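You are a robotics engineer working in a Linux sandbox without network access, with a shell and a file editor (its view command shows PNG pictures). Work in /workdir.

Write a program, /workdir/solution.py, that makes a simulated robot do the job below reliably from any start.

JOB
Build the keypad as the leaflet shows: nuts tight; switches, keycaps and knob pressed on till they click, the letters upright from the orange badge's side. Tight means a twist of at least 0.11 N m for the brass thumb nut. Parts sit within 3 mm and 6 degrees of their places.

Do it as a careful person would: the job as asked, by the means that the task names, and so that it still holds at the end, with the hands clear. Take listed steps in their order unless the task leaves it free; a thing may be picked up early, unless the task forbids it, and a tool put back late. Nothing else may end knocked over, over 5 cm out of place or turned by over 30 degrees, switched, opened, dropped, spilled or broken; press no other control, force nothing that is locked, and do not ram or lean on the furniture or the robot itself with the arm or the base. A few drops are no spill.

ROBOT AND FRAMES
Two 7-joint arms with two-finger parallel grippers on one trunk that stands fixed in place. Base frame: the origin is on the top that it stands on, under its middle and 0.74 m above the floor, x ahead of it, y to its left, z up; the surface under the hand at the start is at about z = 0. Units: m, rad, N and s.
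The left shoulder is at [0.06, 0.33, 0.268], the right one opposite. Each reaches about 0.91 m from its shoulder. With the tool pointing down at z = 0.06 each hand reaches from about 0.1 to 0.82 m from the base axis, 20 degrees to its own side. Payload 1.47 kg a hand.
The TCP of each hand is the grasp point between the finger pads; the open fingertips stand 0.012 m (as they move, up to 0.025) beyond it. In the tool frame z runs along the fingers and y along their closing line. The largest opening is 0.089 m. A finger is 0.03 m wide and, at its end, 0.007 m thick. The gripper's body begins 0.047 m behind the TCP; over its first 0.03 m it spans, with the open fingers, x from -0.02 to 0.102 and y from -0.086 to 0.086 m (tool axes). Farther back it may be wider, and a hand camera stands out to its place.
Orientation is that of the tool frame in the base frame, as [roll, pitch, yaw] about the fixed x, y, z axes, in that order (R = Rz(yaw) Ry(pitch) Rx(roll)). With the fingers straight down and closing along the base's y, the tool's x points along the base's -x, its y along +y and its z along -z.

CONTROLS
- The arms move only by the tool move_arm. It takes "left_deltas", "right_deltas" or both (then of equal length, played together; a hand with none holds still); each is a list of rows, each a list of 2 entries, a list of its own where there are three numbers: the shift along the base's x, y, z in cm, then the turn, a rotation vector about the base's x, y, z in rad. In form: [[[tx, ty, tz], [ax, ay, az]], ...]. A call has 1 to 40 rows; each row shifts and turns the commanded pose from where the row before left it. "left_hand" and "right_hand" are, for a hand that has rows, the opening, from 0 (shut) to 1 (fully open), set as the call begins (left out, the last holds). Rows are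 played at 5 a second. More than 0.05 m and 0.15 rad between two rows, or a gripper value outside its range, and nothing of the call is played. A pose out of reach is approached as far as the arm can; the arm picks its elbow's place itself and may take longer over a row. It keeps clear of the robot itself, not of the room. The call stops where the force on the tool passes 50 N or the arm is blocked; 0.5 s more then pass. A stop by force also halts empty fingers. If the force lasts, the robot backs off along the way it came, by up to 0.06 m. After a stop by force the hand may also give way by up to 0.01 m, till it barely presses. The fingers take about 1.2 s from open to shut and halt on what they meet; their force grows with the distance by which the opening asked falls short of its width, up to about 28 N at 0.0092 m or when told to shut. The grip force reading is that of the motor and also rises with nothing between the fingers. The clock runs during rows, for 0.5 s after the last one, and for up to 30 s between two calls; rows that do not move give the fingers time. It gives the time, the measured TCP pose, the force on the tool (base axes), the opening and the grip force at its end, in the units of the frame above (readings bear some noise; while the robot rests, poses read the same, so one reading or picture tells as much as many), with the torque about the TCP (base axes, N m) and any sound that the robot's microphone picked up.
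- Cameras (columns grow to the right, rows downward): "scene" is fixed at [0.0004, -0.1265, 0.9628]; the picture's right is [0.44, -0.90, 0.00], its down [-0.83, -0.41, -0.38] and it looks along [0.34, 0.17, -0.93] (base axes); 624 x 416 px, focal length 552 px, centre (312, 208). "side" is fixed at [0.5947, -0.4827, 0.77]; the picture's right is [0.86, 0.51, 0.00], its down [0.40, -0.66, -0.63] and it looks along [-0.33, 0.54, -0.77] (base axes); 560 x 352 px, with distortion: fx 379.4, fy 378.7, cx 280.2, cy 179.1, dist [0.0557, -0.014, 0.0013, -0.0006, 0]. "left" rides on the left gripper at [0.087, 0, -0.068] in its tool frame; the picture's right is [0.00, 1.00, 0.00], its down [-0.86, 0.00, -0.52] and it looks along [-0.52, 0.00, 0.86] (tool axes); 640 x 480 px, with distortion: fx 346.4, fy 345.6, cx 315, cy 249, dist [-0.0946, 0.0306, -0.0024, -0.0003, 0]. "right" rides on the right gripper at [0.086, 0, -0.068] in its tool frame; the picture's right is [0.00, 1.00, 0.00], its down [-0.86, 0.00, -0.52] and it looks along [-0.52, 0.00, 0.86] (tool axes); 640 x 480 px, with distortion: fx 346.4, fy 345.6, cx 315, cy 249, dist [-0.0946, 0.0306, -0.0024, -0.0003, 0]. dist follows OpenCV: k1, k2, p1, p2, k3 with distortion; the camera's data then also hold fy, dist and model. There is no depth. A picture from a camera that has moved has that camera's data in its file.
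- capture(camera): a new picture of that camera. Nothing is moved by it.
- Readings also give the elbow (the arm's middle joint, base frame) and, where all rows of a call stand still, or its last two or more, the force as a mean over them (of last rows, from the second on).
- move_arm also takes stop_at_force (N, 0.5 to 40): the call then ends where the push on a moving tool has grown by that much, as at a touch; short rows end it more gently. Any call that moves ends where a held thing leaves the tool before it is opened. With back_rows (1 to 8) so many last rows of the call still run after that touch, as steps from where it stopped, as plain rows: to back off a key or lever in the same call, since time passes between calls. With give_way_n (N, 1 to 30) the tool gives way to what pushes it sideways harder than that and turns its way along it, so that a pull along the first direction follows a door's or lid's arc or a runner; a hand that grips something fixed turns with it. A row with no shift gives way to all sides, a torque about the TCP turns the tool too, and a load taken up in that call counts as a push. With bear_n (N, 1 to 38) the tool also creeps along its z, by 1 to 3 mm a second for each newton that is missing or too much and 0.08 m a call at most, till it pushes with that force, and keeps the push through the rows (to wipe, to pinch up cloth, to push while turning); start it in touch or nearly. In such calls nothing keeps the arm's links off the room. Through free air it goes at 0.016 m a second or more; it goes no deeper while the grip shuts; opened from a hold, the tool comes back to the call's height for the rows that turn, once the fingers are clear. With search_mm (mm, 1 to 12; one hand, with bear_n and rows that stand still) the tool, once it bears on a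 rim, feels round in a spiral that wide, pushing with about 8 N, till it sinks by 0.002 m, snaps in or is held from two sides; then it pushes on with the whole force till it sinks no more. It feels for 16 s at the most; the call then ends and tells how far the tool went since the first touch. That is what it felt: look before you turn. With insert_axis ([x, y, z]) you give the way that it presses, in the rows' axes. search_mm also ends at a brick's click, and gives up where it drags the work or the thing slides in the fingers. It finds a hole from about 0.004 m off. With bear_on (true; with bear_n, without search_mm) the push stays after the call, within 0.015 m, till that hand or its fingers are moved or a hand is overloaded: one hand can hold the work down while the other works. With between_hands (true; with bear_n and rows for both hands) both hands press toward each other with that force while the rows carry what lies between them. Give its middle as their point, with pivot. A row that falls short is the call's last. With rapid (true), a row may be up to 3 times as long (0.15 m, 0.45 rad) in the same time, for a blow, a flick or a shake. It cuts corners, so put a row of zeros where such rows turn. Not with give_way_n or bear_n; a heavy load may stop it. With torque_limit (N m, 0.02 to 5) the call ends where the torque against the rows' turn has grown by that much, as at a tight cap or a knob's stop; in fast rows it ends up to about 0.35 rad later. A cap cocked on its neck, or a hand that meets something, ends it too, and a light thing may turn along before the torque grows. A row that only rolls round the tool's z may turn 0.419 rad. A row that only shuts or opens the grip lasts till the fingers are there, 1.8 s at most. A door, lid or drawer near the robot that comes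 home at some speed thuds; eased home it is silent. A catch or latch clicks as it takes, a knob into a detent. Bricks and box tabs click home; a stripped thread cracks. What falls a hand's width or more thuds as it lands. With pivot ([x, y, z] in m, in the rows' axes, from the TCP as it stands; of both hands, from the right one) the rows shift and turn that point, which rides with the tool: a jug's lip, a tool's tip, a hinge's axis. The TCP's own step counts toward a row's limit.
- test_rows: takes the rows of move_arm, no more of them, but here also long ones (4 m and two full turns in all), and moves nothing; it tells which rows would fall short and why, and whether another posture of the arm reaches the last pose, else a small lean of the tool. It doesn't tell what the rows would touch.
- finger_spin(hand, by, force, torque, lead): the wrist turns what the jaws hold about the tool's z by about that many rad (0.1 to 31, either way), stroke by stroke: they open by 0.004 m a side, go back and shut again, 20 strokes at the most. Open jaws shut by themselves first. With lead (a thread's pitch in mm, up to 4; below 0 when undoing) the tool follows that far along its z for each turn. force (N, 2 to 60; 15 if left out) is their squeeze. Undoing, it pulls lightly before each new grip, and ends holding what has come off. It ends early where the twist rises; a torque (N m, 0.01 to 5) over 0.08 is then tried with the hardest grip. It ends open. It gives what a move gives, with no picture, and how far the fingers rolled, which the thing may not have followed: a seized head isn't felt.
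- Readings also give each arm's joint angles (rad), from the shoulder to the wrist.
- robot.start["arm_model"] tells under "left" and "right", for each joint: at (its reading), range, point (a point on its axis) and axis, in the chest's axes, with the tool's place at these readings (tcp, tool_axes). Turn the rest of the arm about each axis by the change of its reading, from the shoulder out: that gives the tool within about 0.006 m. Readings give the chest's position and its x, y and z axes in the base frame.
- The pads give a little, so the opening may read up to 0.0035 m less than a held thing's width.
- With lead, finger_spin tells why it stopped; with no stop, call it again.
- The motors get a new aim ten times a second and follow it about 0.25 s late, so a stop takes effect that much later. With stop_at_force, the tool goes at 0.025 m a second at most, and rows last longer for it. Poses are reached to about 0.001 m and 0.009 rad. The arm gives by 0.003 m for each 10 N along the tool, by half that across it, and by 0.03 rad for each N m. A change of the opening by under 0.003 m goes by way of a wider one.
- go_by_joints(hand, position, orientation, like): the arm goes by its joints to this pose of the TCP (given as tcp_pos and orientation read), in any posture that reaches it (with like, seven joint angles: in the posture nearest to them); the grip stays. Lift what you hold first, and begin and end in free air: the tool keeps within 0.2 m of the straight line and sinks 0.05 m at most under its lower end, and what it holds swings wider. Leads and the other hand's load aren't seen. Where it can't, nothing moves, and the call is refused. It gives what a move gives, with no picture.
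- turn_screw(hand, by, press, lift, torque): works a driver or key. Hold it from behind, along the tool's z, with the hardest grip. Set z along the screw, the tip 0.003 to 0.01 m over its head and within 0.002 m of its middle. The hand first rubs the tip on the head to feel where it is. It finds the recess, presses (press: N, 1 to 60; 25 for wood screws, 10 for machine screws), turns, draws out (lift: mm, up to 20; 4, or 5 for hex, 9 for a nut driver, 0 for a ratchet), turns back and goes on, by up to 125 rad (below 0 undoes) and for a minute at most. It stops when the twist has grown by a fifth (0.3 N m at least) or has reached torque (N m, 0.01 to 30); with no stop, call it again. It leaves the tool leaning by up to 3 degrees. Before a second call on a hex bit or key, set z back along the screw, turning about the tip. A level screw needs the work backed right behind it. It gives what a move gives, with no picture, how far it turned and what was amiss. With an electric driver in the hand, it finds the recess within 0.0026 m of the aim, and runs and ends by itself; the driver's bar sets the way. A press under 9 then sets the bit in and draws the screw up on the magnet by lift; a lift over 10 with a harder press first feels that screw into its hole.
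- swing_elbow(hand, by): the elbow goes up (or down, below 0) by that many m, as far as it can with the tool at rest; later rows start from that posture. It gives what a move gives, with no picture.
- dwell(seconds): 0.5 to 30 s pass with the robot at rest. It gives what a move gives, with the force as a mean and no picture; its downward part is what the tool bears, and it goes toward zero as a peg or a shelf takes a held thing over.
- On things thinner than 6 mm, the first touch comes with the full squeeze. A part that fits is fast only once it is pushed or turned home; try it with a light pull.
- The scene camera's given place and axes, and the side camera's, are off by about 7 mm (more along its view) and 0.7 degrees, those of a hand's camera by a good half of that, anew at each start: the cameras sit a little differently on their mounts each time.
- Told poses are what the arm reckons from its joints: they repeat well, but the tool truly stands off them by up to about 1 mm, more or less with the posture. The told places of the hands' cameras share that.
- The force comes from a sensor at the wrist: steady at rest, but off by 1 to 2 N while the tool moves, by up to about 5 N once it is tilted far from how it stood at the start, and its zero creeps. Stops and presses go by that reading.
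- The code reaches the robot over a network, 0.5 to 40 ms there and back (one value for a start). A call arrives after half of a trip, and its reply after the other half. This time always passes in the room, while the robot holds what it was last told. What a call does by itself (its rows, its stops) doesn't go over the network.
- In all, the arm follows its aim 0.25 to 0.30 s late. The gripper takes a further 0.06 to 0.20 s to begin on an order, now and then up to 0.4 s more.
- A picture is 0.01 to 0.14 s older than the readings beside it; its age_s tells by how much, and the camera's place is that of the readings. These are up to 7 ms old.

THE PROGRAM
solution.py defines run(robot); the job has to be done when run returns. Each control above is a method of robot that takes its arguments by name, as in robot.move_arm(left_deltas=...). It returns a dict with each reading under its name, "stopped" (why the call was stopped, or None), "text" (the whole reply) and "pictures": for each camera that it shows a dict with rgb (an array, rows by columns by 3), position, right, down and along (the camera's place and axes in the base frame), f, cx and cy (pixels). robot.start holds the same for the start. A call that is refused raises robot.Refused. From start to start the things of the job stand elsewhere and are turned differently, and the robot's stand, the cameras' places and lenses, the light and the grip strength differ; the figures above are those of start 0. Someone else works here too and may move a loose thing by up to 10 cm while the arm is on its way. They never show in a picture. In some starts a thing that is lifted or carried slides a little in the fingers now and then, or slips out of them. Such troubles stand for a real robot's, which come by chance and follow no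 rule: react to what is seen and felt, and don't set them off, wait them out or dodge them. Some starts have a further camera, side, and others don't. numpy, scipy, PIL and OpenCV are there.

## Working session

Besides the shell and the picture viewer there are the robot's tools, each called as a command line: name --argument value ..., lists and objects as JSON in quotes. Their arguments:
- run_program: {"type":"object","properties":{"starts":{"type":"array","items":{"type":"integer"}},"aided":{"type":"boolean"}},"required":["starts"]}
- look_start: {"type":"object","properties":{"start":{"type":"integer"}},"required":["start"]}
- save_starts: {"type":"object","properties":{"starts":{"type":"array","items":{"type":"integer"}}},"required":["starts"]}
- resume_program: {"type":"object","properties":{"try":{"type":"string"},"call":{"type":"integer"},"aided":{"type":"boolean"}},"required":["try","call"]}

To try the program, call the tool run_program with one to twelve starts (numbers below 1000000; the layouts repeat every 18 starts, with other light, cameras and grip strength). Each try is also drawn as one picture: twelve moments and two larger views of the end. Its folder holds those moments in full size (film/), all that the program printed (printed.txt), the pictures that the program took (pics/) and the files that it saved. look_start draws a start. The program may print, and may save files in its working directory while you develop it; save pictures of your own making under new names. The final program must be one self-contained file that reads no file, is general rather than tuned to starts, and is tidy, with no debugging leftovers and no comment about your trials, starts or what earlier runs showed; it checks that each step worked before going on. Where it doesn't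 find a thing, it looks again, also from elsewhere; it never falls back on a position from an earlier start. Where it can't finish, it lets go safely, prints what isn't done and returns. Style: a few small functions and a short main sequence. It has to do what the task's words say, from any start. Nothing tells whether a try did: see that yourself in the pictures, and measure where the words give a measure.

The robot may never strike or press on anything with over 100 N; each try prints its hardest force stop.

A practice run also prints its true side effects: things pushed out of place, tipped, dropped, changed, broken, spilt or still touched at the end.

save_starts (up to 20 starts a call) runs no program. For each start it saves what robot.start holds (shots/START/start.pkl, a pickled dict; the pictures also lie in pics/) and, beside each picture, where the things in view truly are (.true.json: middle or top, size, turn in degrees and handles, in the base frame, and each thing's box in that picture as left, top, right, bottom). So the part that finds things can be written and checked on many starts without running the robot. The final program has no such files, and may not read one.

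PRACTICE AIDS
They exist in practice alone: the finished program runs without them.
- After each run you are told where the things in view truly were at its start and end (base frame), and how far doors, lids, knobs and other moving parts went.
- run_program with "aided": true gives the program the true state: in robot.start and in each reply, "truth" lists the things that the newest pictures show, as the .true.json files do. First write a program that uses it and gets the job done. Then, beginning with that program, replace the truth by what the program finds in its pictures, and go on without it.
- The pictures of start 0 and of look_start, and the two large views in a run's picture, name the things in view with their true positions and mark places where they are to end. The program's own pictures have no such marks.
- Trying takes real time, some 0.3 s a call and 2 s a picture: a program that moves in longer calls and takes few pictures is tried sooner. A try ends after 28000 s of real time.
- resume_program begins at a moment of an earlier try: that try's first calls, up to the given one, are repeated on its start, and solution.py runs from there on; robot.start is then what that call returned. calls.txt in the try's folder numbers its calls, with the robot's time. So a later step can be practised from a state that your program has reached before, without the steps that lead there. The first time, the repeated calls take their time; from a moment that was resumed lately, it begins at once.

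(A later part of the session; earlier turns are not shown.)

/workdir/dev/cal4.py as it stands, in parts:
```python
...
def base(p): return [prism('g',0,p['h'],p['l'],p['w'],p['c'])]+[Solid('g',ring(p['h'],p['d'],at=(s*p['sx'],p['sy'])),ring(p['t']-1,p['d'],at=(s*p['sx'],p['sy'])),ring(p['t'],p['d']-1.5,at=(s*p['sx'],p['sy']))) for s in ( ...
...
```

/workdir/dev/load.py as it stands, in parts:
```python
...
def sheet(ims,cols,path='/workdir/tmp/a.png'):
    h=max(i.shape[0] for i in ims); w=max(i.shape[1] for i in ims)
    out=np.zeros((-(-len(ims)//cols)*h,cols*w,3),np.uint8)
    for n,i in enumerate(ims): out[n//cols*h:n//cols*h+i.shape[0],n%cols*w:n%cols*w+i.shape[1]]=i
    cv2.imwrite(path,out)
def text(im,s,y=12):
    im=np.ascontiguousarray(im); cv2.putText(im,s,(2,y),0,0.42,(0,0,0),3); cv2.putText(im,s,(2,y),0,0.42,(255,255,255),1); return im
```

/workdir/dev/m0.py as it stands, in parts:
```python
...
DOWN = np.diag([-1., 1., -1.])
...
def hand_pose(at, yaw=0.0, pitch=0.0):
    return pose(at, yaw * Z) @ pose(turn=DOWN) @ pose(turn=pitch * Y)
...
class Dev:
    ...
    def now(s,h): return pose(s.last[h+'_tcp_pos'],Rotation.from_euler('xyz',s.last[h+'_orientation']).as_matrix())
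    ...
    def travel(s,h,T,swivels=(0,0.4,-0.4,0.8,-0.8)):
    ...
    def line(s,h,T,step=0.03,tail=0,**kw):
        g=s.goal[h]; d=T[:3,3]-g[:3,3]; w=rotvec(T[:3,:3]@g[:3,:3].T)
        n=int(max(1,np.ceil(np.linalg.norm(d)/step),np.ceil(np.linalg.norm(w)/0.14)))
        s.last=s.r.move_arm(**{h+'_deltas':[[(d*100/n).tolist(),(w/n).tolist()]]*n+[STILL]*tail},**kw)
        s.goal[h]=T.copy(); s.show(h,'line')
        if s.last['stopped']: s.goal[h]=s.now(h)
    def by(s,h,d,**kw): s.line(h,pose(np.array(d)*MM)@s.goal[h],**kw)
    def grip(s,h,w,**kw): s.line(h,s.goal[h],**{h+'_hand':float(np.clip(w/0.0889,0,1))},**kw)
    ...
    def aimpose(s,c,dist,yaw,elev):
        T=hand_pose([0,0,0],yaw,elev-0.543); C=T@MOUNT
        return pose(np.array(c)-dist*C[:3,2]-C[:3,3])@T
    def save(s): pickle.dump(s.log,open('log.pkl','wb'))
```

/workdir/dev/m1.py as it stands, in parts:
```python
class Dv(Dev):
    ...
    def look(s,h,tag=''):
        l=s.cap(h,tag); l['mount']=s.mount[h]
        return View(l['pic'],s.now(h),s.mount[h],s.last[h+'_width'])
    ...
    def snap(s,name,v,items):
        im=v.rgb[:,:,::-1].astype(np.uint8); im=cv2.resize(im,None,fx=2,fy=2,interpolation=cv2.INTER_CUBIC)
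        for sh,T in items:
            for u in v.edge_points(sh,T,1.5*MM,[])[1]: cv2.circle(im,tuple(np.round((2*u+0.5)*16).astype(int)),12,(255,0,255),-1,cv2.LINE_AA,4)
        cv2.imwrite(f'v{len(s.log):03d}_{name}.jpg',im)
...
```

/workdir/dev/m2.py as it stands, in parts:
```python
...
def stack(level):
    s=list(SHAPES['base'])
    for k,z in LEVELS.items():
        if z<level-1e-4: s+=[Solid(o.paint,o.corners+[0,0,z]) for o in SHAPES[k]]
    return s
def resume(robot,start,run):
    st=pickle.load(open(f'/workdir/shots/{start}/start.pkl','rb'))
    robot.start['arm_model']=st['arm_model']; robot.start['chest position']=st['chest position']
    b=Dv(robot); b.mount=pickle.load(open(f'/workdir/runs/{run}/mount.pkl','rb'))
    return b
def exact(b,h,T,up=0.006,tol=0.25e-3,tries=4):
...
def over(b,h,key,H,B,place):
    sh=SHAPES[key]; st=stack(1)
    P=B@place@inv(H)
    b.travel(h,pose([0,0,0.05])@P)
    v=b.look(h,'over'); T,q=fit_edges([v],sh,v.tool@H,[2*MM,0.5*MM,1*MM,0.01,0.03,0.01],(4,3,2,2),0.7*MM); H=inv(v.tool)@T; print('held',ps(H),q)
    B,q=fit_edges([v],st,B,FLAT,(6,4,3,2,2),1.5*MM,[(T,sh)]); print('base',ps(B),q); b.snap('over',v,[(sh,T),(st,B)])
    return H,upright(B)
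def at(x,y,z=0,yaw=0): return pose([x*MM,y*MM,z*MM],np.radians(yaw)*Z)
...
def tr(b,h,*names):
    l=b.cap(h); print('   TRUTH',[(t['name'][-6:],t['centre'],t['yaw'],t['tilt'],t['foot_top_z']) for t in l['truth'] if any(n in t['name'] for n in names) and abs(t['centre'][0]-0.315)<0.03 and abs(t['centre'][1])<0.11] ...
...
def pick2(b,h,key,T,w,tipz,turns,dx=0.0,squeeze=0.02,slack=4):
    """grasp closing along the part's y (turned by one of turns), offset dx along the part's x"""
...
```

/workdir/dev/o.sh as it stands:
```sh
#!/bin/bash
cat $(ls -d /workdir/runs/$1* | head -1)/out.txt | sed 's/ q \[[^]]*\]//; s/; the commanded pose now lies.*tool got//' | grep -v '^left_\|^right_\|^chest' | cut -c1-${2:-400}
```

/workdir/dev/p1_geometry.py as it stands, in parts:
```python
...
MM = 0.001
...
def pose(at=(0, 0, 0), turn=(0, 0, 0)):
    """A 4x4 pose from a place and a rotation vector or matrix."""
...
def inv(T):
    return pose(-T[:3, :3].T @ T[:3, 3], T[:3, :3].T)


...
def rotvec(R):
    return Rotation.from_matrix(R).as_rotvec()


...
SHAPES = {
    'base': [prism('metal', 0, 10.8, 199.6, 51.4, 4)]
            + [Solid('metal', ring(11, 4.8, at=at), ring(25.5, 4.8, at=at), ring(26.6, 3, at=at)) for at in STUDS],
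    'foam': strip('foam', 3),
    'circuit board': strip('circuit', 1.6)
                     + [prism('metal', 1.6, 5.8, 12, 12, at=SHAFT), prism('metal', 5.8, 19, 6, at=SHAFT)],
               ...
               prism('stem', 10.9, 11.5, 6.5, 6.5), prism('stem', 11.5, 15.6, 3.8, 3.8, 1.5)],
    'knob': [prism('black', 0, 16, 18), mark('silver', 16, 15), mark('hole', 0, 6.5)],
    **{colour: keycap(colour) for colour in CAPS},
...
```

```bash
cd /workdir; dev/o.sh 012; tail -2 runs/012_start4/calls.txt
```

```text
line r [319.4 -87.2 137.3] e [-1.1  0.5  0.1] [ 2. -3. -0.] F [0.3, -0.2, -0.1] T [0.04, 0.03, 0.0] w 0.0277 0.0 t 361.9  []
travel 1.4 [-1.06 -0.67  0.    2.42 -0.    1.39  2.08] l [199.6 580.3 300. ] e [-0.4  0.3  0. ] [-2. -3.  4.] F [-0.6, 0.9, -0.4] T [-0.12, -0.09, 0.02] w 0.0 23.1 t 363.6  []
travel 2.0 [ 1.11  0.51  0.    1.73  0.    0.9  -1.42] r [318.5 190.7  97.8] e [-0.5   -0.3    0.014] [ 0. -0. -2.] F [0.3, -0.4, 0.1] T [0.05, 0.05, 0.0] w 0.0277 0.1 t 366.1  []
line r [318.9 190.6  97.8] e [-0.1   -0.4    0.014] [ 0. -0.  0.] F [0.6, -0.4, 0.1] T [0.06, 0.08, 0.0] w 0.0347 0.1 t 367.0  []
switch [318.915 190.033   7.708] [ -0.03  -0.02 -35.7 ] 0.6937725
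line r [318.9 190.6  97.8] e [-0.1   -0.4    0.014] [-0.  0. -2.] F [0.7, -0.5, 0.3] T [0.06, 0.1, 0.0] w 0.0228 0.0 t 368.3  []
line r [319.2 190.   52.7] e [ 0.285 -0.033  0.205] [ 4. -0.  1.] F [0.3, -0.1, 0.5] T [0.01, 0.04, 0.0] w 0.0228 0.0 t 369.2  []
line r [319.3 189.9  37.5] e [ 0.385 -0.133  0.005] [ 3. -2.  3.] F [0.3, -0.5, 0.2] T [0.07, 0.04, 0.0] w 0.0228 0.1 t 370.4  []
line r [319.3 189.9  37.6] e [ 0.385 -0.133  0.105] [ 4. -0.  3.] F [0.2, -0.7, 1.0] T [0.08, 0.04, 0.0] w 0.0145 28.1 t 371.5  []
line r [319.3 189.9  37.6] e [ 0.385 -0.133  0.105] [ 4. -0.  3.] F [0.3, -0.4, 0.9] T [0.05, 0.06, 0.01] w 0.0145 27.5 t 372.3  []
H0 [ 0.331 -0.223 29.892] [ 179.79    0.12 -179.8 ]
line r [319.  189.4  97.3] e [ 0.085 -0.633 -0.195] [ 1. -1.  3.] F [0.5, -0.3, 0.0] T [0.04, 0.07, 0.0] w 0.0145 27.6 t 373.5  []
held [-0.666 -0.122 30.939] [ 179.88    0.53 -179.83] 0.7409513
travel 3.3 [ 0.99  0.14  0.    2.23  0.    0.76 -0.57] r [315.   57.7 114.3] e [-0.072 -0.672  0.355] [-2. -1. -1.] F [0.3, 0.0, 0.3] T [-0.01, 0.04, 0.0] w 0.0145 27.8 t 375.2  []
held [-0.609 -0.117 30.881] [ 179.86    0.53 -179.82] 0.68021435
base [313.888  -0.06    8.068] [  0.03  -0.06 -91.  ] 0.73755544
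line r [315.2  58.3  64.6] e [0.251 0.044 0.647] [-0. -3.  0.] F [0.7, 0.0, 0.2] T [0.0, 0.1, 0.0] w 0.0145 27.8 t 376.4  []
line r [314.7  57.7  69.6] e [-0.074 -0.524 -0.353] [-2. -1.  2.] F [0.5, -0.5, 0.2] T [0.05, 0.08, 0.0] w 0.0145 28.0 t 377.1  []
line r [314.9  58.1  64.2] e [ 0.126 -0.124  0.247] [-0. -3.  2.] F [0.4, 0.0, 0.2] T [0.01, 0.06, 0.01] w 0.0145 26.8 t 377.9  []
line r [314.8  57.4  58.2] e [ 0.026 -0.824  4.347] [-2. -1.  2.] F [0.1, -1.1, 1.1] T [0.03, 0.0, -0.01] w 0.0145 27.6 t 380.3 stopped in row 9 (right hand): the force on the tool changed by as much as was asked []
z above base [-57.074  -0.098  19.248]
   TRUTH [(' plate', [0.314, 0.0, 0.027], -91.0, 0, [0.024, 0.03]), ('switch', [0.315, 0.059, 0.037], 179.0, 1, [0.028, 0.045])]
line r [314.9  56.6  54.3] e [ 0.1 -0.8 -3.9] [-4.  0. -2.] F [-0.9, -6.2, 8.3] T [-0.15, 0.17, 0.0] w 0.0145 27.7 t 382.1  ['heard: snap']
z above base [-56.152   0.016  15.349]
   TRUTH [(' plate', [0.314, 0.0, 0.027], -91.0, 0, [0.024, 0.03]), ('switch', [0.315, 0.058, 0.033], 179.0, 0, [0.025, 0.041])]
line r [315.   56.8  54.2] e [ 0.1  0.2 -0.1] [0. 2. 0.] F [-3.0, -9.3, 14.8] T [-0.2, 0.2, 0.01] w 0.0145 27.5 t 383.9  []
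z above base [-56.354   0.051  15.249]
   TRUTH [(' plate', [0.314, 0.0, 0.027], -91.0, 0, [0.024, 0.03]), ('switch', [0.315, 0.058, 0.033], 179.0, 0, [0.025, 0.041])]
line r [315.2  57.1  54.2] e [0.2 0.3 0. ] [-1.  0.  0.] F [-5.9, -13.0, 23.7] T [-0.29, 0.21, 0.0] w 0.0145 28.1 t 385.7  []
z above base [-56.627   0.245  15.25 ]
   TRUTH [(' plate', [0.314, 0.001, 0.027], -91.0, 0, [0.024, 0.029]), ('switch', [0.315, 0.059, 0.033], 179.0, 0, [0.025, 0.041])]
line r [315.1  57.1  54.2] e [-0.1  0.   0. ] [0. 0. 0.] F [0.2, 0.1, 0.2] T [-0.02, 0.04, 0.0] w 0.0224 0.1 t 387.7  []
line r [313.8  57.5 103.6] e [ -1.4   0.4 -10.6] [ 9. -5. -1.] F [0.3, 0.0, 0.2] T [-0.02, 0.05, 0.0] w 0.0224 0.1 t 388.7  []
   TRUTH [(' plate', [0.314, 0.001, 0.027], -91.0, 0, [0.024, 0.03]), ('switch', [0.315, 0.059, 0.033], 179.0, 0, [0.025, 0.041])]
travel 1.0 [ 1.32  0.2   0.    2.23  0.    0.71 -0.58] r [176.8 123.   89.7] e [-0.177 -0.163 -0.086] [ 0. -4. -1.] F [0.1, 0.1, 0.2] T [-0.02, 0.02, -0.01] w 0.0224 0.1 t 390.0  []
line r [176.9 122.9  89.6] e [-0.077 -0.263 -0.186] [-1. -4. -3.] F [0.3, 0.1, 0.0] T [-0.02, 0.05, 0.0] w 0.0343 0.0 t 391.2  []
switch [176.361 124.938  -0.27 ] [-0.04  0.03 18.05] 0.75722235
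line r [176.9 122.9  89.6] e [-0.077 -0.263 -0.186] [-1. -4. -3.] F [0.4, -0.1, 0.2] T [0.01, 0.06, 0.0] w 0.0224 0.2 t 392.2  []
line r [177.4 122.7  44.8] e [0.109 0.614 0.284] [-2. -2.  1.] F [0.3, -0.4, 0.1] T [0.06, 0.05, 0.0] w 0.0224 0.0 t 393.2  []
line r [176.9 122.3  28.9] e [-0.391  0.214 -0.616] [-2. -2.  1.] F [0.2, -0.1, 0.2] T [0.0, 0.04, 0.01] w 0.0224 0.1 t 394.3  []
line r [177.2 122.6  30. ] e [-0.091  0.514  0.484] [-2. -2.  1.] F [0.1, -0.1, 0.3] T [0.01, 0.03, 0.0] w 0.0 20.3 t 395.5  []
line r [177.2 122.6  29.9] e [-0.091  0.514  0.384] [-2. -2.  1.] F [0.2, 0.0, 0.3] T [-0.01, 0.03, 0.0] w 0.0 20.5 t 396.3  []
H0 [ 2.574 -0.118 30.162] [ 179.91   -0.17 -179.93]
line r [177.7 121.6  89.5] e [ 0.409 -0.486 -0.016] [-2. -4.  1.] F [0.2, -0.6, -0.2] T [0.08, 0.04, 0.0] w 0.0 19.6 t 397.2  []
held [ 2.574 -0.118 30.162] [ 179.91   -0.17 -179.93] 0.0
travel 1.6 [ 0.96  0.08  0.    2.3  -0.    0.76 -0.59] r [314.1  35.6 113.1] e [-0.465  1.15  -0.138] [ 3. -1.  1.] F [0.3, -0.2, 0.3] T [0.04, 0.04, 0.0] w 0.0 20.5 t 399.2  []
held [ 2.574 -0.118 30.162] [ 179.91   -0.17 -179.93] 0.0
base [314.409   0.239   7.95 ] [  0.01  -0.15 -90.9 ] 0.82907087
line r [315.4  34.4  62.9] e [ 0.373 -0.35  -0.22 ] [ 0.  0. -1.] F [0.4, -0.1, 0.2] T [0.01, 0.07, 0.0] w 0.0 19.4 t 401.2  []
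line r [314.3  35.   69.4] e [-0.466  0.005  0.28 ] [ 1. -0. -1.] F [0.3, 0.1, 0.2] T [-0.02, 0.05, -0.01] w 0.0 20.5 t 402.0  []
line r [314.3  35.2  63.6] e [-0.466  0.205  0.48 ] [ 0.  1. -1.] F [0.1, 0.2, 0.2] T [-0.04, 0.02, 0.0] w 0.0 20.0 t 402.7  []
line r [313.9  34.9  53.8] e [-0.866 -0.095  0.78 ] [ 0.  0. -1.] F [0.4, 0.0, 0.3] T [-0.02, 0.06, 0.0] w 0.0 19.8 t 405.6  []
z above base [-37.132  -1.126  15.68 ]
   TRUTH [(' plate', [0.314, 0.001, 0.027], -91.0, 0, [0.024, 0.03]), ('switch', [0.315, 0.059, 0.033], 179.0, 0, [0.025, 0.041])]
line r [314.2  35.1  53.3] e [-0.566  0.105  0.28 ] [ 1.  1. -1.] F [-1.8, -3.4, 7.6] T [0.02, 0.09, 0.02] w 0.0 21.6 t 407.4  []
z above base [-37.367  -0.86   15.182]
   TRUTH [(' plate', [0.314, 0.001, 0.027], -91.0, 0, [0.025, 0.03]), ('switch', [0.315, 0.059, 0.033], 179.0, 0, [0.025, 0.041])]
line r [314.3  35.2  53.3] e [0.1 0.1 0. ] [0. 0. 0.] F [-3.5, -5.8, 14.4] T [-0.1, 0.2, 0.01] w 0.0 21.7 t 409.2  []
z above base [-37.469  -0.761  15.182]
   TRUTH [(' plate', [0.315, 0.001, 0.027], -91.0, 0, [0.025, 0.03]), ('switch', [0.316, 0.059, 0.033], 179.0, 0, [0.025, 0.041])]
line r [314.4  35.5  53.1] e [ 0.1  0.3 -0.2] [0. 0. 0.] F [-6.9, -10.4, 25.4] T [-0.19, 0.25, -0.01] w 0.0 22.2 t 411.0  []
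z above base [-37.77   -0.666  14.982]
   TRUTH [(' plate', [0.315, 0.001, 0.027], -91.0, 0, [0.025, 0.03]), ('switch', [0.316, 0.059, 0.033], 179.0, 0, [0.025, 0.041])]
line r [315.3  35.4  53.9] e [ 0.9 -0.1  0.8] [-0. -1.  0.] F [1.4, -0.9, 1.8] T [0.05, -0.01, -0.01] w 0.0076 0.1 t 412.7  []
line r [314.4  33.9 103. ] e [  0.   -1.6 -10.1] [-0. -1.  0.] F [0.3, 0.0, 0.6] T [-0.02, 0.05, 0.01] w 0.0079 0.1 t 413.9  []
   TRUTH [(' plate', [0.315, 0.001, 0.027], -91.0, 0, [0.024, 0.03]), ('switch', [0.316, 0.059, 0.033], 179.0, 0, [0.025, 0.041])]
262 413.9 s capture
263 413.9 s capture
```

```bash
cd /workdir; ls runs/012_start4/*.jpg; python3 - <<'E'
exec(open('dev/load.py').read())
fs=sorted(glob.glob('runs/012_start4/v*.jpg'))
ims=[text(cv2.resize(cv2.imread(f)[300:960,300:980],None,fx=0.75,fy=0.75),os.path.basename(f)) for f in fs[:9]]
sheet(ims,3)
L=pickle.load(open('runs/012_start4/log.pkl','rb'))
for i,l in enumerate(L): print(i+1,l['tag'],[(t['name'][-6:],t['centre']) for t in l['truth'] if ('key switch' in t['name'] or 'knob' in t['name']) and t['centre'][1]>0])
print([t for l in L for t in l['truth'] if 'knob' in t['name']][:1])
E
```

```text
runs/012_start4/v001_switch.jpg
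runs/012_start4/v002_held.jpg
runs/012_start4/v003_over.jpg
runs/012_start4/v004_near.jpg
runs/012_start4/v009_down.jpg
runs/012_start4/v011_done.jpg
runs/012_start4/v012_switch.jpg
runs/012_start4/v013_held.jpg
runs/012_start4/v014_over.jpg
runs/012_start4/v015_near.jpg
runs/012_start4/v020_down.jpg
runs/012_start4/v022_done.jpg
1 switch [('switch', [0.319, 0.191, 0.016]), ('switch', [0.176, 0.126, 0.008])]
2 held [('switch', [0.319, 0.19, 0.076]), ('switch', [0.176, 0.126, 0.008])]
3 over [('switch', [0.315, 0.059, 0.093]), ('switch', [0.176, 0.126, 0.008])]
4 near [('switch', [0.315, 0.059, 0.043]), ('switch', [0.176, 0.126, 0.008])]
5  [('switch', [0.315, 0.059, 0.037]), ('switch', [0.176, 0.126, 0.008])]
6  [('switch', [0.315, 0.058, 0.033]), ('switch', [0.176, 0.126, 0.008])]
7  [('switch', [0.315, 0.058, 0.033]), ('switch', [0.176, 0.126, 0.008])]
8  [('switch', [0.315, 0.059, 0.033]), ('switch', [0.176, 0.126, 0.008])]
9 down [('switch', [0.315, 0.059, 0.033]), ('switch', [0.176, 0.126, 0.008])]
10  [('switch', [0.315, 0.059, 0.033]), ('switch', [0.176, 0.126, 0.008])]
11 done [('switch', [0.315, 0.059, 0.033]), ('switch', [0.176, 0.126, 0.008])]
12 switch [('switch', [0.315, 0.059, 0.033]), ('switch', [0.176, 0.126, 0.008]), ('e knob', [0.246, 0.144, 0.016])]
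13 held [('switch', [0.315, 0.059, 0.033]), ('switch', [0.149, 0.2, 0.008]), ('e knob', [0.246, 0.144, 0.016])]
14 over [('switch', [0.315, 0.059, 0.033]), ('switch', [0.149, 0.2, 0.008]), ('e knob', [0.246, 0.144, 0.016])]
15 near [('switch', [0.315, 0.059, 0.033]), ('switch', [0.149, 0.2, 0.008])]
16  [('switch', [0.315, 0.059, 0.033]), ('switch', [0.149, 0.2, 0.008])]
17  [('switch', [0.315, 0.059, 0.033]), ('switch', [0.149, 0.2, 0.008])]
18  [('switch', [0.316, 0.059, 0.033]), ('switch', [0.149, 0.2, 0.008])]
19  [('switch', [0.316, 0.059, 0.033]), ('switch', [0.149, 0.2, 0.008])]
20 down [('switch', [0.316, 0.059, 0.033]), ('switch', [0.149, 0.2, 0.008])]
21  [('switch', [0.316, 0.059, 0.033]), ('switch', [0.149, 0.2, 0.008])]
22 done [('switch', [0.316, 0.059, 0.033]), ('switch', [0.149, 0.2, 0.008])]
[{'name': 'volume knob', 'centre': [0.246, 0.144, 0.016], 'size': [0.02, 0.02, 0.016], 'yaw': 105.0, 'tilt': 0, 'foot_top_z': [0.008, 0.024]}]
```

View /workdir/tmp/a.png

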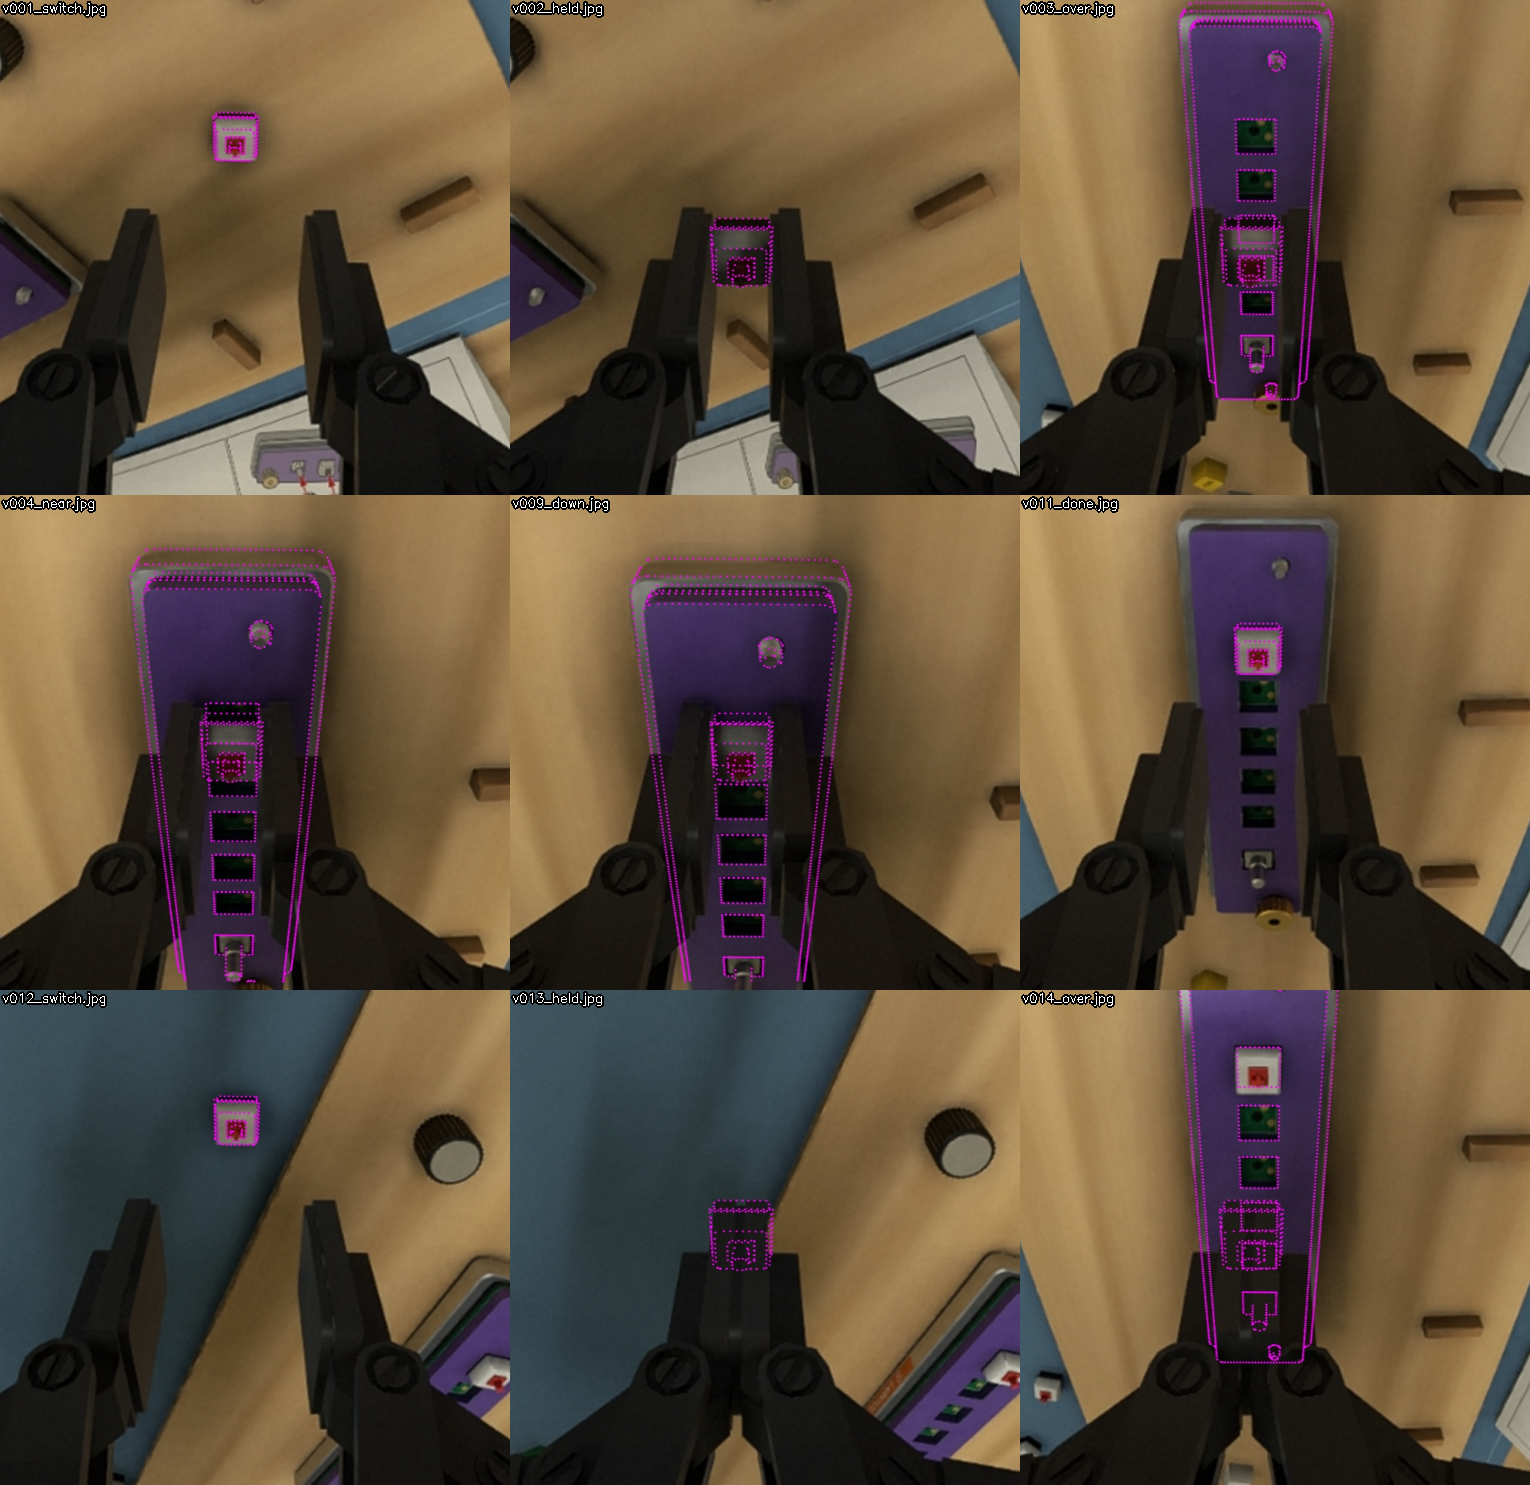

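```bash
cd /workdir
cat > dev/e9.py <<'E'
import re
def rows_to(A,B):
    return [[((B[:3,3]-A[:3,3])*100).tolist(),rotvec(B[:3,:3]@A[:3,:3].T).tolist()]]
def probe(b,h,base,phi,z,cam,tilt,r0=0.34,r1=0.08):
    d=np.array([np.cos(phi),np.sin(phi),0]); P=lambda r,zz: pose(np.array([*base,zz])+r*d,(phi+cam)*Z)@pose(turn=DOWN)
    tl=pose(turn=tilt*np.cross(Z,d))
    f=lambda r,zz: pose(P(r,zz)[:3,3],tl[:3,:3]@P(r,zz)[:3,:3])
    rs=np.arange(r0,r1,-0.01); rows=rows_to(b.now(h),f(r0,z))+[[(-d).tolist(),[0,0,0]]]*(len(rs)-1)
    t=time.time(); r=b.r.test_rows(**{h+'_deltas':rows})
    print(f'{h} phi {np.degrees(phi):.0f} z {z} cam {np.degrees(cam):.0f} tilt {np.degrees(tilt):.0f} {time.time()-t:.1f}s:',r['text'].replace('\n',' | ')[:420])
def run(robot):
    b=Dv(robot); rad=np.radians
    b.travel('left',hand_pose([0.06,0.65,0.3],np.pi/2-0.5))
    for cam in (0,90,-90,180):
        b.travel('right',hand_pose([0.06+0.34*np.cos(0.9),-0.33+0.34*np.sin(0.9),0.12],0.9+rad(cam if cam else -20)))
        for tilt in (0,20,40):
            for z in (0.03,0.09):
                probe(b,'right',(0.06,-0.33),0.9,z,rad(cam if cam else -20),rad(tilt))
    for cam in (0,90,180):
        b.travel('right',hand_pose([0.3,0.1,0.12],rad(cam+130)))
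        for phi in (-20,-50,-80):
            probe(b,'right',(0.06,0.33),rad(phi),0.03,rad(cam+180),0,0.3)
E
cat dev/p1_geometry.py dev/p2_view.py dev/m0.py dev/m1.py dev/m2.py dev/e9.py > solution.py
```

```text
(no output)
```

run_program --starts '[4]' --aided true

```text
start 4: the program ran to its end; ended at 29 s after 41 calls; force stops 0; side effects: none; picture: runs/013_start4/film.png
truly, at the start (base frame, m): keypad base middle [0.315, 0.0, 0.022], turned -90.0 degrees; foam strip middle [0.413, 0.07, 0.019], turned -90.0 degrees; keypad circuit board middle [0.413, -0.15, 0.027], turned -90.0 degrees; switch plate middle [0.335, 0.238, 0.02], turned 0.0 degrees; brass thumb nut middle [0.22, 0.297, 0.006], turned -108.0 degrees; brass thumb nut middle [0.127, -0.11, 0.006], turned 77.0 degrees; key switch middle [0.319, 0.191, 0.016], turned -125.0 degrees; key switch middle [0.184, -0.157, 0.008], turned -104.0 degrees; key switch middle [0.176, 0.126, 0.008], turned 19.0 degrees; key switch middle [0.129, -0.192, 0.008], turned 20.0 degrees; key switch middle [0.148, -0.233, 0.008], turned -63.0 degrees; red keycap middle [0.26, -0.317, 0.006], turned 102.0 degrees; green keycap middle [0.13, -0.149, 0.006], turned -35.0 degrees; yellow keycap middle [0.278, -0.209, 0.014], turned 51.0 degrees; blue keycap middle [0.429, -0.334, 0.006], turned -99.0 degrees; white keycap middle [0.295, -0.254, 0.014], turned 165.0 degrees
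truly, at the end (base frame, m): keypad base middle [0.315, 0.0, 0.022], turned -90.0 degrees; foam strip middle [0.413, 0.07, 0.019], turned -90.0 degrees; keypad circuit board middle [0.413, -0.15, 0.027], turned -90.0 degrees; switch plate middle [0.335, 0.238, 0.02], turned 0.0 degrees; brass thumb nut middle [0.22, 0.297, 0.006], turned -108.0 degrees; brass thumb nut middle [0.127, -0.11, 0.006], turned 77.0 degrees; key switch middle [0.319, 0.191, 0.016], turned -125.0 degrees; key switch middle [0.184, -0.157, 0.008], turned -104.0 degrees; key switch middle [0.176, 0.126, 0.008], turned 19.0 degrees; key switch middle [0.129, -0.192, 0.008], turned 20.0 degrees; key switch middle [0.148, -0.233, 0.008], turned -63.0 degrees; red keycap middle [0.26, -0.317, 0.006], turned 102.0 degrees; green keycap middle [0.13, -0.149, 0.006], turned -35.0 degrees; yellow keycap middle [0.278, -0.209, 0.014], turned 51.0 degrees; blue keycap middle [0.429, -0.334, 0.006], turned -99.0 degrees; white keycap middle [0.295, -0.254, 0.014], turned 165.0 degrees
```

```bash
cd /workdir; dev/o.sh 013 480
```

```text
travel 6.1 [-1.57 -0.55  0.    2.34 -0.    1.35  2.64] l [ 59.9 649.9 299.9] e [-0.1 -0.1 -0.1] [ 1. -2. -0.] F [0.0, 0.1, 0.0] T [-0.01, 0.0, 0.0] w 0.0888 0.1 t 6.7  []
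travel 2.3 [ 0.9  -0.27  0.    2.66  0.    0.75 -2.79] r [270.9 -63.3 120. ] e [-0.447  0.369  0.   ] [-1.  2. -1.] F [0.4, -0.2, 0.3] T [0.04, 0.06, 0.0] w 0.0888 0.1 t 8.4  []
right phi 52 z 0.03 cam -20 tilt 0 0.5s: right hand would fall short: row 18, 19, 20, 21, 22, 23, 24, 25, 26 (row 18: joint 4 at its end (1 is at the shoulder); short by 0.01 m and 0.0 rad; no clear posture reaches the last pose from here)
right phi 52 z 0.09 cam -20 tilt 0 0.5s: right hand would fall short: row 19, 20, 21, 22, 23, 24, 25, 26 (row 19: the arm would meet the robot's body; short by 0.008 m and 0.0 rad; no clear posture reaches the last pose from here)
right phi 52 z 0.03 cam -20 tilt 20 0.6s: right hand would fall short: row 23, 24, 25, 26 (row 23: the arm would meet the robot's body; short by 0.006 m and 0.0 rad; no clear posture reaches the last pose from here)
right phi 52 z 0.09 cam -20 tilt 20 0.5s: right hand would fall short: row 23, 24, 25, 26 (row 23: the arm would meet the robot's body; short by 0.012 m and 0.0 rad; no clear posture reaches the last pose from here; it does with the tool turned by [-0.419, -0.244, 0.175] rad about the base axes)
right phi 52 z 0.03 cam -20 tilt 40 0.6s: right hand would fall short: row 25, 26 (row 25: the arm would meet the robot's body; short by 0.004 m and 0.0 rad; no clear posture reaches the last pose from here; it does with the tool turned by [-0.367, -0.192, 0.314] rad about the base axes)
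right phi 52 z 0.09 cam -20 tilt 40 0.5s: every row is in reach
travel 5.1 [ 0.9  -0.27  0.    2.66  0.    0.75  1.57] r [271.1 -63.9 119.8] e [-0.247 -0.231 -0.2  ] [-3.  2. -1.] F [0.5, -0.1, 0.0] T [0.02, 0.07, 0.0] w 0.0888 0.1 t 14.2  []
right phi 52 z 0.03 cam 90 tilt 0 1.2s: right hand would fall short: row 17, 18, 19, 20, 21, 22, 23, 24, 25, 26 (row 17: the arm would meet the robot's body; short by 0.01 m and 0.0 rad; no clear posture reaches the last pose from here)
right phi 52 z 0.09 cam 90 tilt 0 0.5s: right hand would fall short: row 21, 22, 23, 24, 25, 26 (row 21: joint 4 at its end (1 is at the shoulder); short by 0.01 m and 0.0 rad; no clear posture reaches the last pose from here)
right phi 52 z 0.03 cam 90 tilt 20 0.7s: right hand would fall short: row 23, 24, 25, 26 (row 23: the arm would meet the robot's body; short by 0.012 m and 0.0 rad; no clear posture reaches the last pose from here)
right phi 52 z 0.09 cam 90 tilt 20 0.6s: right hand would fall short: row 23, 24, 25, 26 (row 23: the arm would meet the robot's body; short by 0.006 m and 0.0 rad; no clear posture reaches the last pose from here)
right phi 52 z 0.03 cam 90 tilt 40 0.7s: right hand would fall short: row 23, 24, 25, 26 (row 23: the arm would meet the robot's body; short by 0.004 m and 0.0 rad; no clear posture reaches the last pose from here)
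right phi 52 z 0.09 cam 90 tilt 40 0.7s: right hand would fall short: row 25, 26 (row 25: the arm would meet the robot's body; short by 0.012 m and 0.0 rad; no clear posture reaches the last pose from here)
travel 3.9 [ 0.9  -0.27  0.    2.66  0.    0.75 -1.57] r [271.  -63.7 120.2] e [-0.347 -0.031  0.2  ] [ 1.  2. -3.] F [0.4, 0.1, 0.2] T [-0.03, 0.05, -0.01] w 0.0888 0.0 t 18.5  []
right phi 52 z 0.03 cam -90 tilt 0 0.5s: right hand would fall short: row 18, 19, 20, 21, 22, 23, 24, 25, 26 (row 18: joint 4 at its end (1 is at the shoulder); short by 0.01 m and 0.0 rad; no clear posture reaches the last pose from here)
right phi 52 z 0.09 cam -90 tilt 0 0.5s: right hand would fall short: row 21, 22, 23, 24, 25, 26 (row 21: joint 4 at its end (1 is at the shoulder); short by 0.01 m and 0.0 rad; no clear posture reaches the last pose from here)
right phi 52 z 0.03 cam -90 tilt 20 0.7s: right hand would fall short: row 23, 24, 25, 26 (row 23: the arm would meet the robot's body; short by 0.012 m and 0.0 rad; no clear posture reaches the last pose from here)
right phi 52 z 0.09 cam -90 tilt 20 0.6s: right hand would fall short: row 23, 24, 25, 26 (row 23: the arm would meet the robot's body; short by 0.006 m and 0.0 rad; no clear posture reaches the last pose from here)
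right phi 52 z 0.03 cam -90 tilt 40 0.7s: right hand would fall short: row 23, 24, 25, 26 (row 23: the arm would meet the robot's body; short by 0.004 m and 0.0 rad; no clear posture reaches the last pose from here)
right phi 52 z 0.09 cam -90 tilt 40 0.7s: right hand would fall short: row 25, 26 (row 25: the arm would meet the robot's body; short by 0.012 m and 0.0 rad; no clear posture reaches the last pose from here)
travel 2.2 [ 0.9  -0.27  0.    2.66  0.    0.75  0.  ] r [271.3 -63.8 119.8] e [-0.047 -0.131 -0.2  ] [-2. -1. -5.] F [0.3, 0.1, 0.3] T [-0.01, 0.05, -0.01] w 0.0888 0.2 t 21.2  []
right phi 52 z 0.03 cam 180 tilt 0 1.1s: right hand would fall short: row 18, 19, 20, 21, 22, 23, 24, 25, 26 (row 18: joint 4 at its end (1 is at the shoulder); short by 0.01 m and 0.0 rad; no clear posture reaches the last pose from here; it does with the tool turned by [-0.524, -0.07, 0.0] rad about the base axes)
right phi 52 z 0.09 cam 180 tilt 0 0.5s: right hand would fall short: row 21, 22, 23, 24, 25, 26 (row 21: joint 2, 4 at its end (1 is at the shoulder); short by 0.007 m and 0.0 rad; no clear posture reaches the last pose from here; it does with the tool turned by [-0.524, -0.07, 0.0] rad about the base axes)
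right phi 52 z 0.03 cam 180 tilt 20 0.5s: every row is in reach
right phi 52 z 0.09 cam 180 tilt 20 0.5s: every row is in reach
right phi 52 z 0.03 cam 180 tilt 40 0.2s: every row is in reach
right phi 52 z 0.09 cam 180 tilt 40 0.2s: every row is in reach
travel 2.4 [1.06 0.21 0.   2.11 0.   0.82 1.93] r [300.1 100.6 120.1] e [0.1 0.6 0.1] [-4. -1.  2.] F [0.4, -0.3, 0.1] T [0.03, 0.04, 0.0] w 0.0888 0.1 t 24.2  []
right phi -20 z 0.03 cam 180 tilt 0 0.7s: right hand would fall short: row 14, 15, 16, 17, 18, 19, 20, 21, 22 (row 14: the arm would meet the other arm; short by 0.009 m and 0.0 rad; no clear posture reaches the last pose from here; it does with the tool turned by [0.175, 0.489, 0.0] rad about the base axes)
right phi -50 z 0.03 cam 180 tilt 0 0.6s: right hand would fall short: row 15, 16, 17, 18, 19, 20, 21, 22 (row 15: the arm would meet the other arm; short by 0.008 m and 0.0 rad; no clear posture reaches the last pose from here; it does with the tool turned by [0.052, 0.524, 0.0] rad about the base axes)
right phi -80 z 0.03 cam 180 tilt 0 0.7s: right hand would fall short: row 18, 19, 20, 21, 22 (row 18: the arm would meet the other arm; short by 0.004 m and 0.0 rad; no clear posture reaches the last pose from here; it does with the tool turned by [0.297, 0.436, 0.0] rad about the base axes)
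travel 2.3 [1.06 0.21 0.   2.11 0.   0.82 0.36] r [300.1 100.4 120.1] e [0.1 0.4 0.1] [-1. -1.  2.] F [0.6, -0.1, -0.2] T [0.01, 0.08, -0.01] w 0.0888 0.0 t 26.8  []
right phi -20 z 0.03 cam 270 tilt 0 1.3s: right hand would fall short: row 14, 15, 16, 17, 18, 19, 20, 21, 22 (row 14: the arm would meet the other arm; short by 0.01 m and 0.0 rad; no clear posture reaches the last pose from here)
right phi -50 z 0.03 cam 270 tilt 0 0.6s: right hand would fall short: row 15, 16, 17, 18, 19, 20, 21, 22 (row 15: the arm would meet the other arm; short by 0.008 m and 0.0 rad; no clear posture reaches the last pose from here)
right phi -80 z 0.03 cam 270 tilt 0 0.7s: right hand would fall short: row 17, 18, 19, 20, 21, 22 (row 17: the arm would meet the robot's body; short by 0.011 m and 0.0 rad; no clear posture reaches the last pose from here)
travel 2.2 [ 1.06  0.21  0.    2.11  0.    0.82 -1.21] r [300.2 100.4 119.9] e [ 0.2  0.4 -0.1] [-0.  0. -2.] F [0.2, 0.3, -0.1] T [-0.05, 0.03, 0.0] w 0.0888 0.0 t 29.4  []
right phi -20 z 0.03 cam 360 tilt 0 0.7s: right hand would fall short: row 14, 15, 16, 17, 18, 19, 20, 21, 22 (row 14: the arm would meet the other arm; short by 0.01 m and 0.0 rad; no clear posture reaches the last pose from here)
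right phi -50 z 0.03 cam 360 tilt 0 0.7s: right hand would fall short: row 14, 15, 16, 17, 18, 19, 20, 21, 22 (row 14: the arm would meet the robot's body; short by 0.006 m and 0.0 rad; no clear posture reaches the last pose from here)
right phi -80 z 0.03 cam 360 tilt 0 0.9s: right hand would fall short: row 15, 16, 17, 18, 19, 20, 21, 22 (row 15: the arm would meet the robot's body; short by 0.012 m and 0.0 rad; no clear posture reaches the last pose from here)
```

```bash
cd /workdir
sed -i "s/'knob': \[prism('black', 0, 16, 18), mark('silver', 16, 15)/'knob': [prism('black', 0, 16, 20), mark('silver', 16, 16.5)/" dev/p1_geometry.py
cat >> dev/m2.py <<'E'
def put2(b,h,key,H,B,x,z0,z1,force,yaw=0):
    H,B=over(b,h,key,H,B,at(x,0,z0,yaw))
    aim=exact(b,h,B@at(x,0,z0,yaw)@inv(H),tries=2)
    v=b.look(h,'near'); b.snap('near',v,[(SHAPES[key],v.tool@H),(stack(1),B)])
    b.line(h,pose([0,0,(z1-z0)*MM-0.002])@aim,step=0.001,stop_at_force=3)
    print('z above base',(inv(B)@b.now(h)@H)[:3,3]*1e3); tr(b,h,key)
    for f in force:
        b.by(h,[0,0,-14],step=0.0005,stop_at_force=f)
        print('z above base',(inv(B)@b.now(h)@H)[:3,3]*1e3); tr(b,h,key)
    v=b.look(h,'down'); b.snap('down',v,[(SHAPES[key],v.tool@H),(stack(1),B)])
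    b.grip(h,b.last[h+'_width']+0.008); b.by(h,[0,0,60]); tr(b,h,key)
    v=b.look(h,'done'); b.snap('done',v,[(SHAPES[key],B@at(x,0,z1))])
    return B
E
cat > dev/e8.py <<'E'
def run(robot):
    b=resume(robot,4,'006_start4'); B=at(315,1,8,-91); h='right'
    q=np.pi/2
    H=pick2(b,h,'yellow',at(278,-209,8,51),0.018,0.002,[(0,0),(0,1)],dx=0.0)
    B=put2(b,h,'yellow',H,B,-58,36,27,(8,15,22))
    H=pick2(b,h,'knob',at(246,144,8,-90),0.020,0.005,[(0,0),(0,1)],dx=0.0)
    B=put2(b,h,'knob',H,B,55,38,23,(8,15,22))
    for yaw in (0,q,2*q):
        if b.travel(h,b.aimpose([0.315,0,0.03],0.16,yaw,0.9)): v=b.look(h,'side'); b.snap('side',v,[])
    b.save()
E
cat dev/p1_geometry.py dev/p2_view.py dev/m0.py dev/m1.py dev/m2.py dev/e8.py > solution.py; sed -n 258,263p runs/012_start4/calls.txt
```

```text
258 411.0 s capture
259 411.0 s capture
260 412.7 s move_arm
261 413.9 s move_arm
262 413.9 s capture
263 413.9 s capture
```

resume_program --try "012_start4" --call 261 --aided true

```text
start 4: the program ran to its end; ended at 490 s after 60 calls; force stops 0; side effects: none; picture: runs/014_start4/film.png
truly, at the start (base frame, m): keypad base middle [0.315, 0.0, 0.022], turned -90.0 degrees; foam strip middle [0.413, 0.07, 0.019], turned -90.0 degrees; keypad circuit board middle [0.413, -0.15, 0.027], turned -90.0 degrees; switch plate middle [0.335, 0.238, 0.02], turned 0.0 degrees; brass thumb nut middle [0.22, 0.297, 0.006], turned -108.0 degrees; brass thumb nut middle [0.127, -0.11, 0.006], turned 77.0 degrees; key switch middle [0.319, 0.191, 0.016], turned -125.0 degrees; key switch middle [0.184, -0.157, 0.008], turned -104.0 degrees; key switch middle [0.176, 0.126, 0.008], turned 19.0 degrees; key switch middle [0.129, -0.192, 0.008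], turned 20.0 degrees; key switch middle [0.148, -0.233, 0.008], turned -63.0 degrees; red keycap middle [0.26, -0.317, 0.006], turned 102.0 degrees; green keycap middle [0.13, -0.149, 0.006], turned -35.0 degrees; yellow keycap middle [0.278, -0.209, 0.014], turned 51.0 degrees; blue keycap middle [0.429, -0.334, 0.006], turned -99.0 degrees; white keycap middle [0.295, -0.254, 0.014], turned 165.0 degrees
truly, at the end (base frame, m): keypad base middle [0.315, 0.001, 0.022], turned -91.0 degrees; foam strip middle [0.315, 0.0, 0.021], turned -91.0 degrees; keypad circuit board middle [0.315, 0.001, 0.033], turned -91.0 degrees; switch plate middle [0.315, 0.001, 0.027], turned -91.0 degrees; brass thumb nut middle [0.22, 0.297, 0.006], turned -108.0 degrees; brass thumb nut middle [0.321, -0.086, 0.035], turned 3.0 degrees; key switch middle [0.316, 0.059, 0.033], turned 179.0 degrees; key switch middle [0.184, -0.157, 0.008], turned -104.0 degrees; key switch middle [0.149, 0.2, 0.008], turned 27.0 degrees; key switch middle [0.129, -0.192, 0.008], turned 20.0 degrees; key switch middle [0.148, -0.233, 0.008], turned -63.0 degrees; red keycap middle [0.26, -0.317, 0.006], turned 102.0 degrees; green keycap middle [0.13, -0.149, 0.006], turned -35.0 degrees; yellow keycap middle [0.316, 0.059, 0.043], turned -91.0 degrees; blue keycap middle [0.429, -0.334, 0.006], turned -99.0 degrees; white keycap middle [0.295, -0.253, 0.014], turned 165.0 degrees
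```

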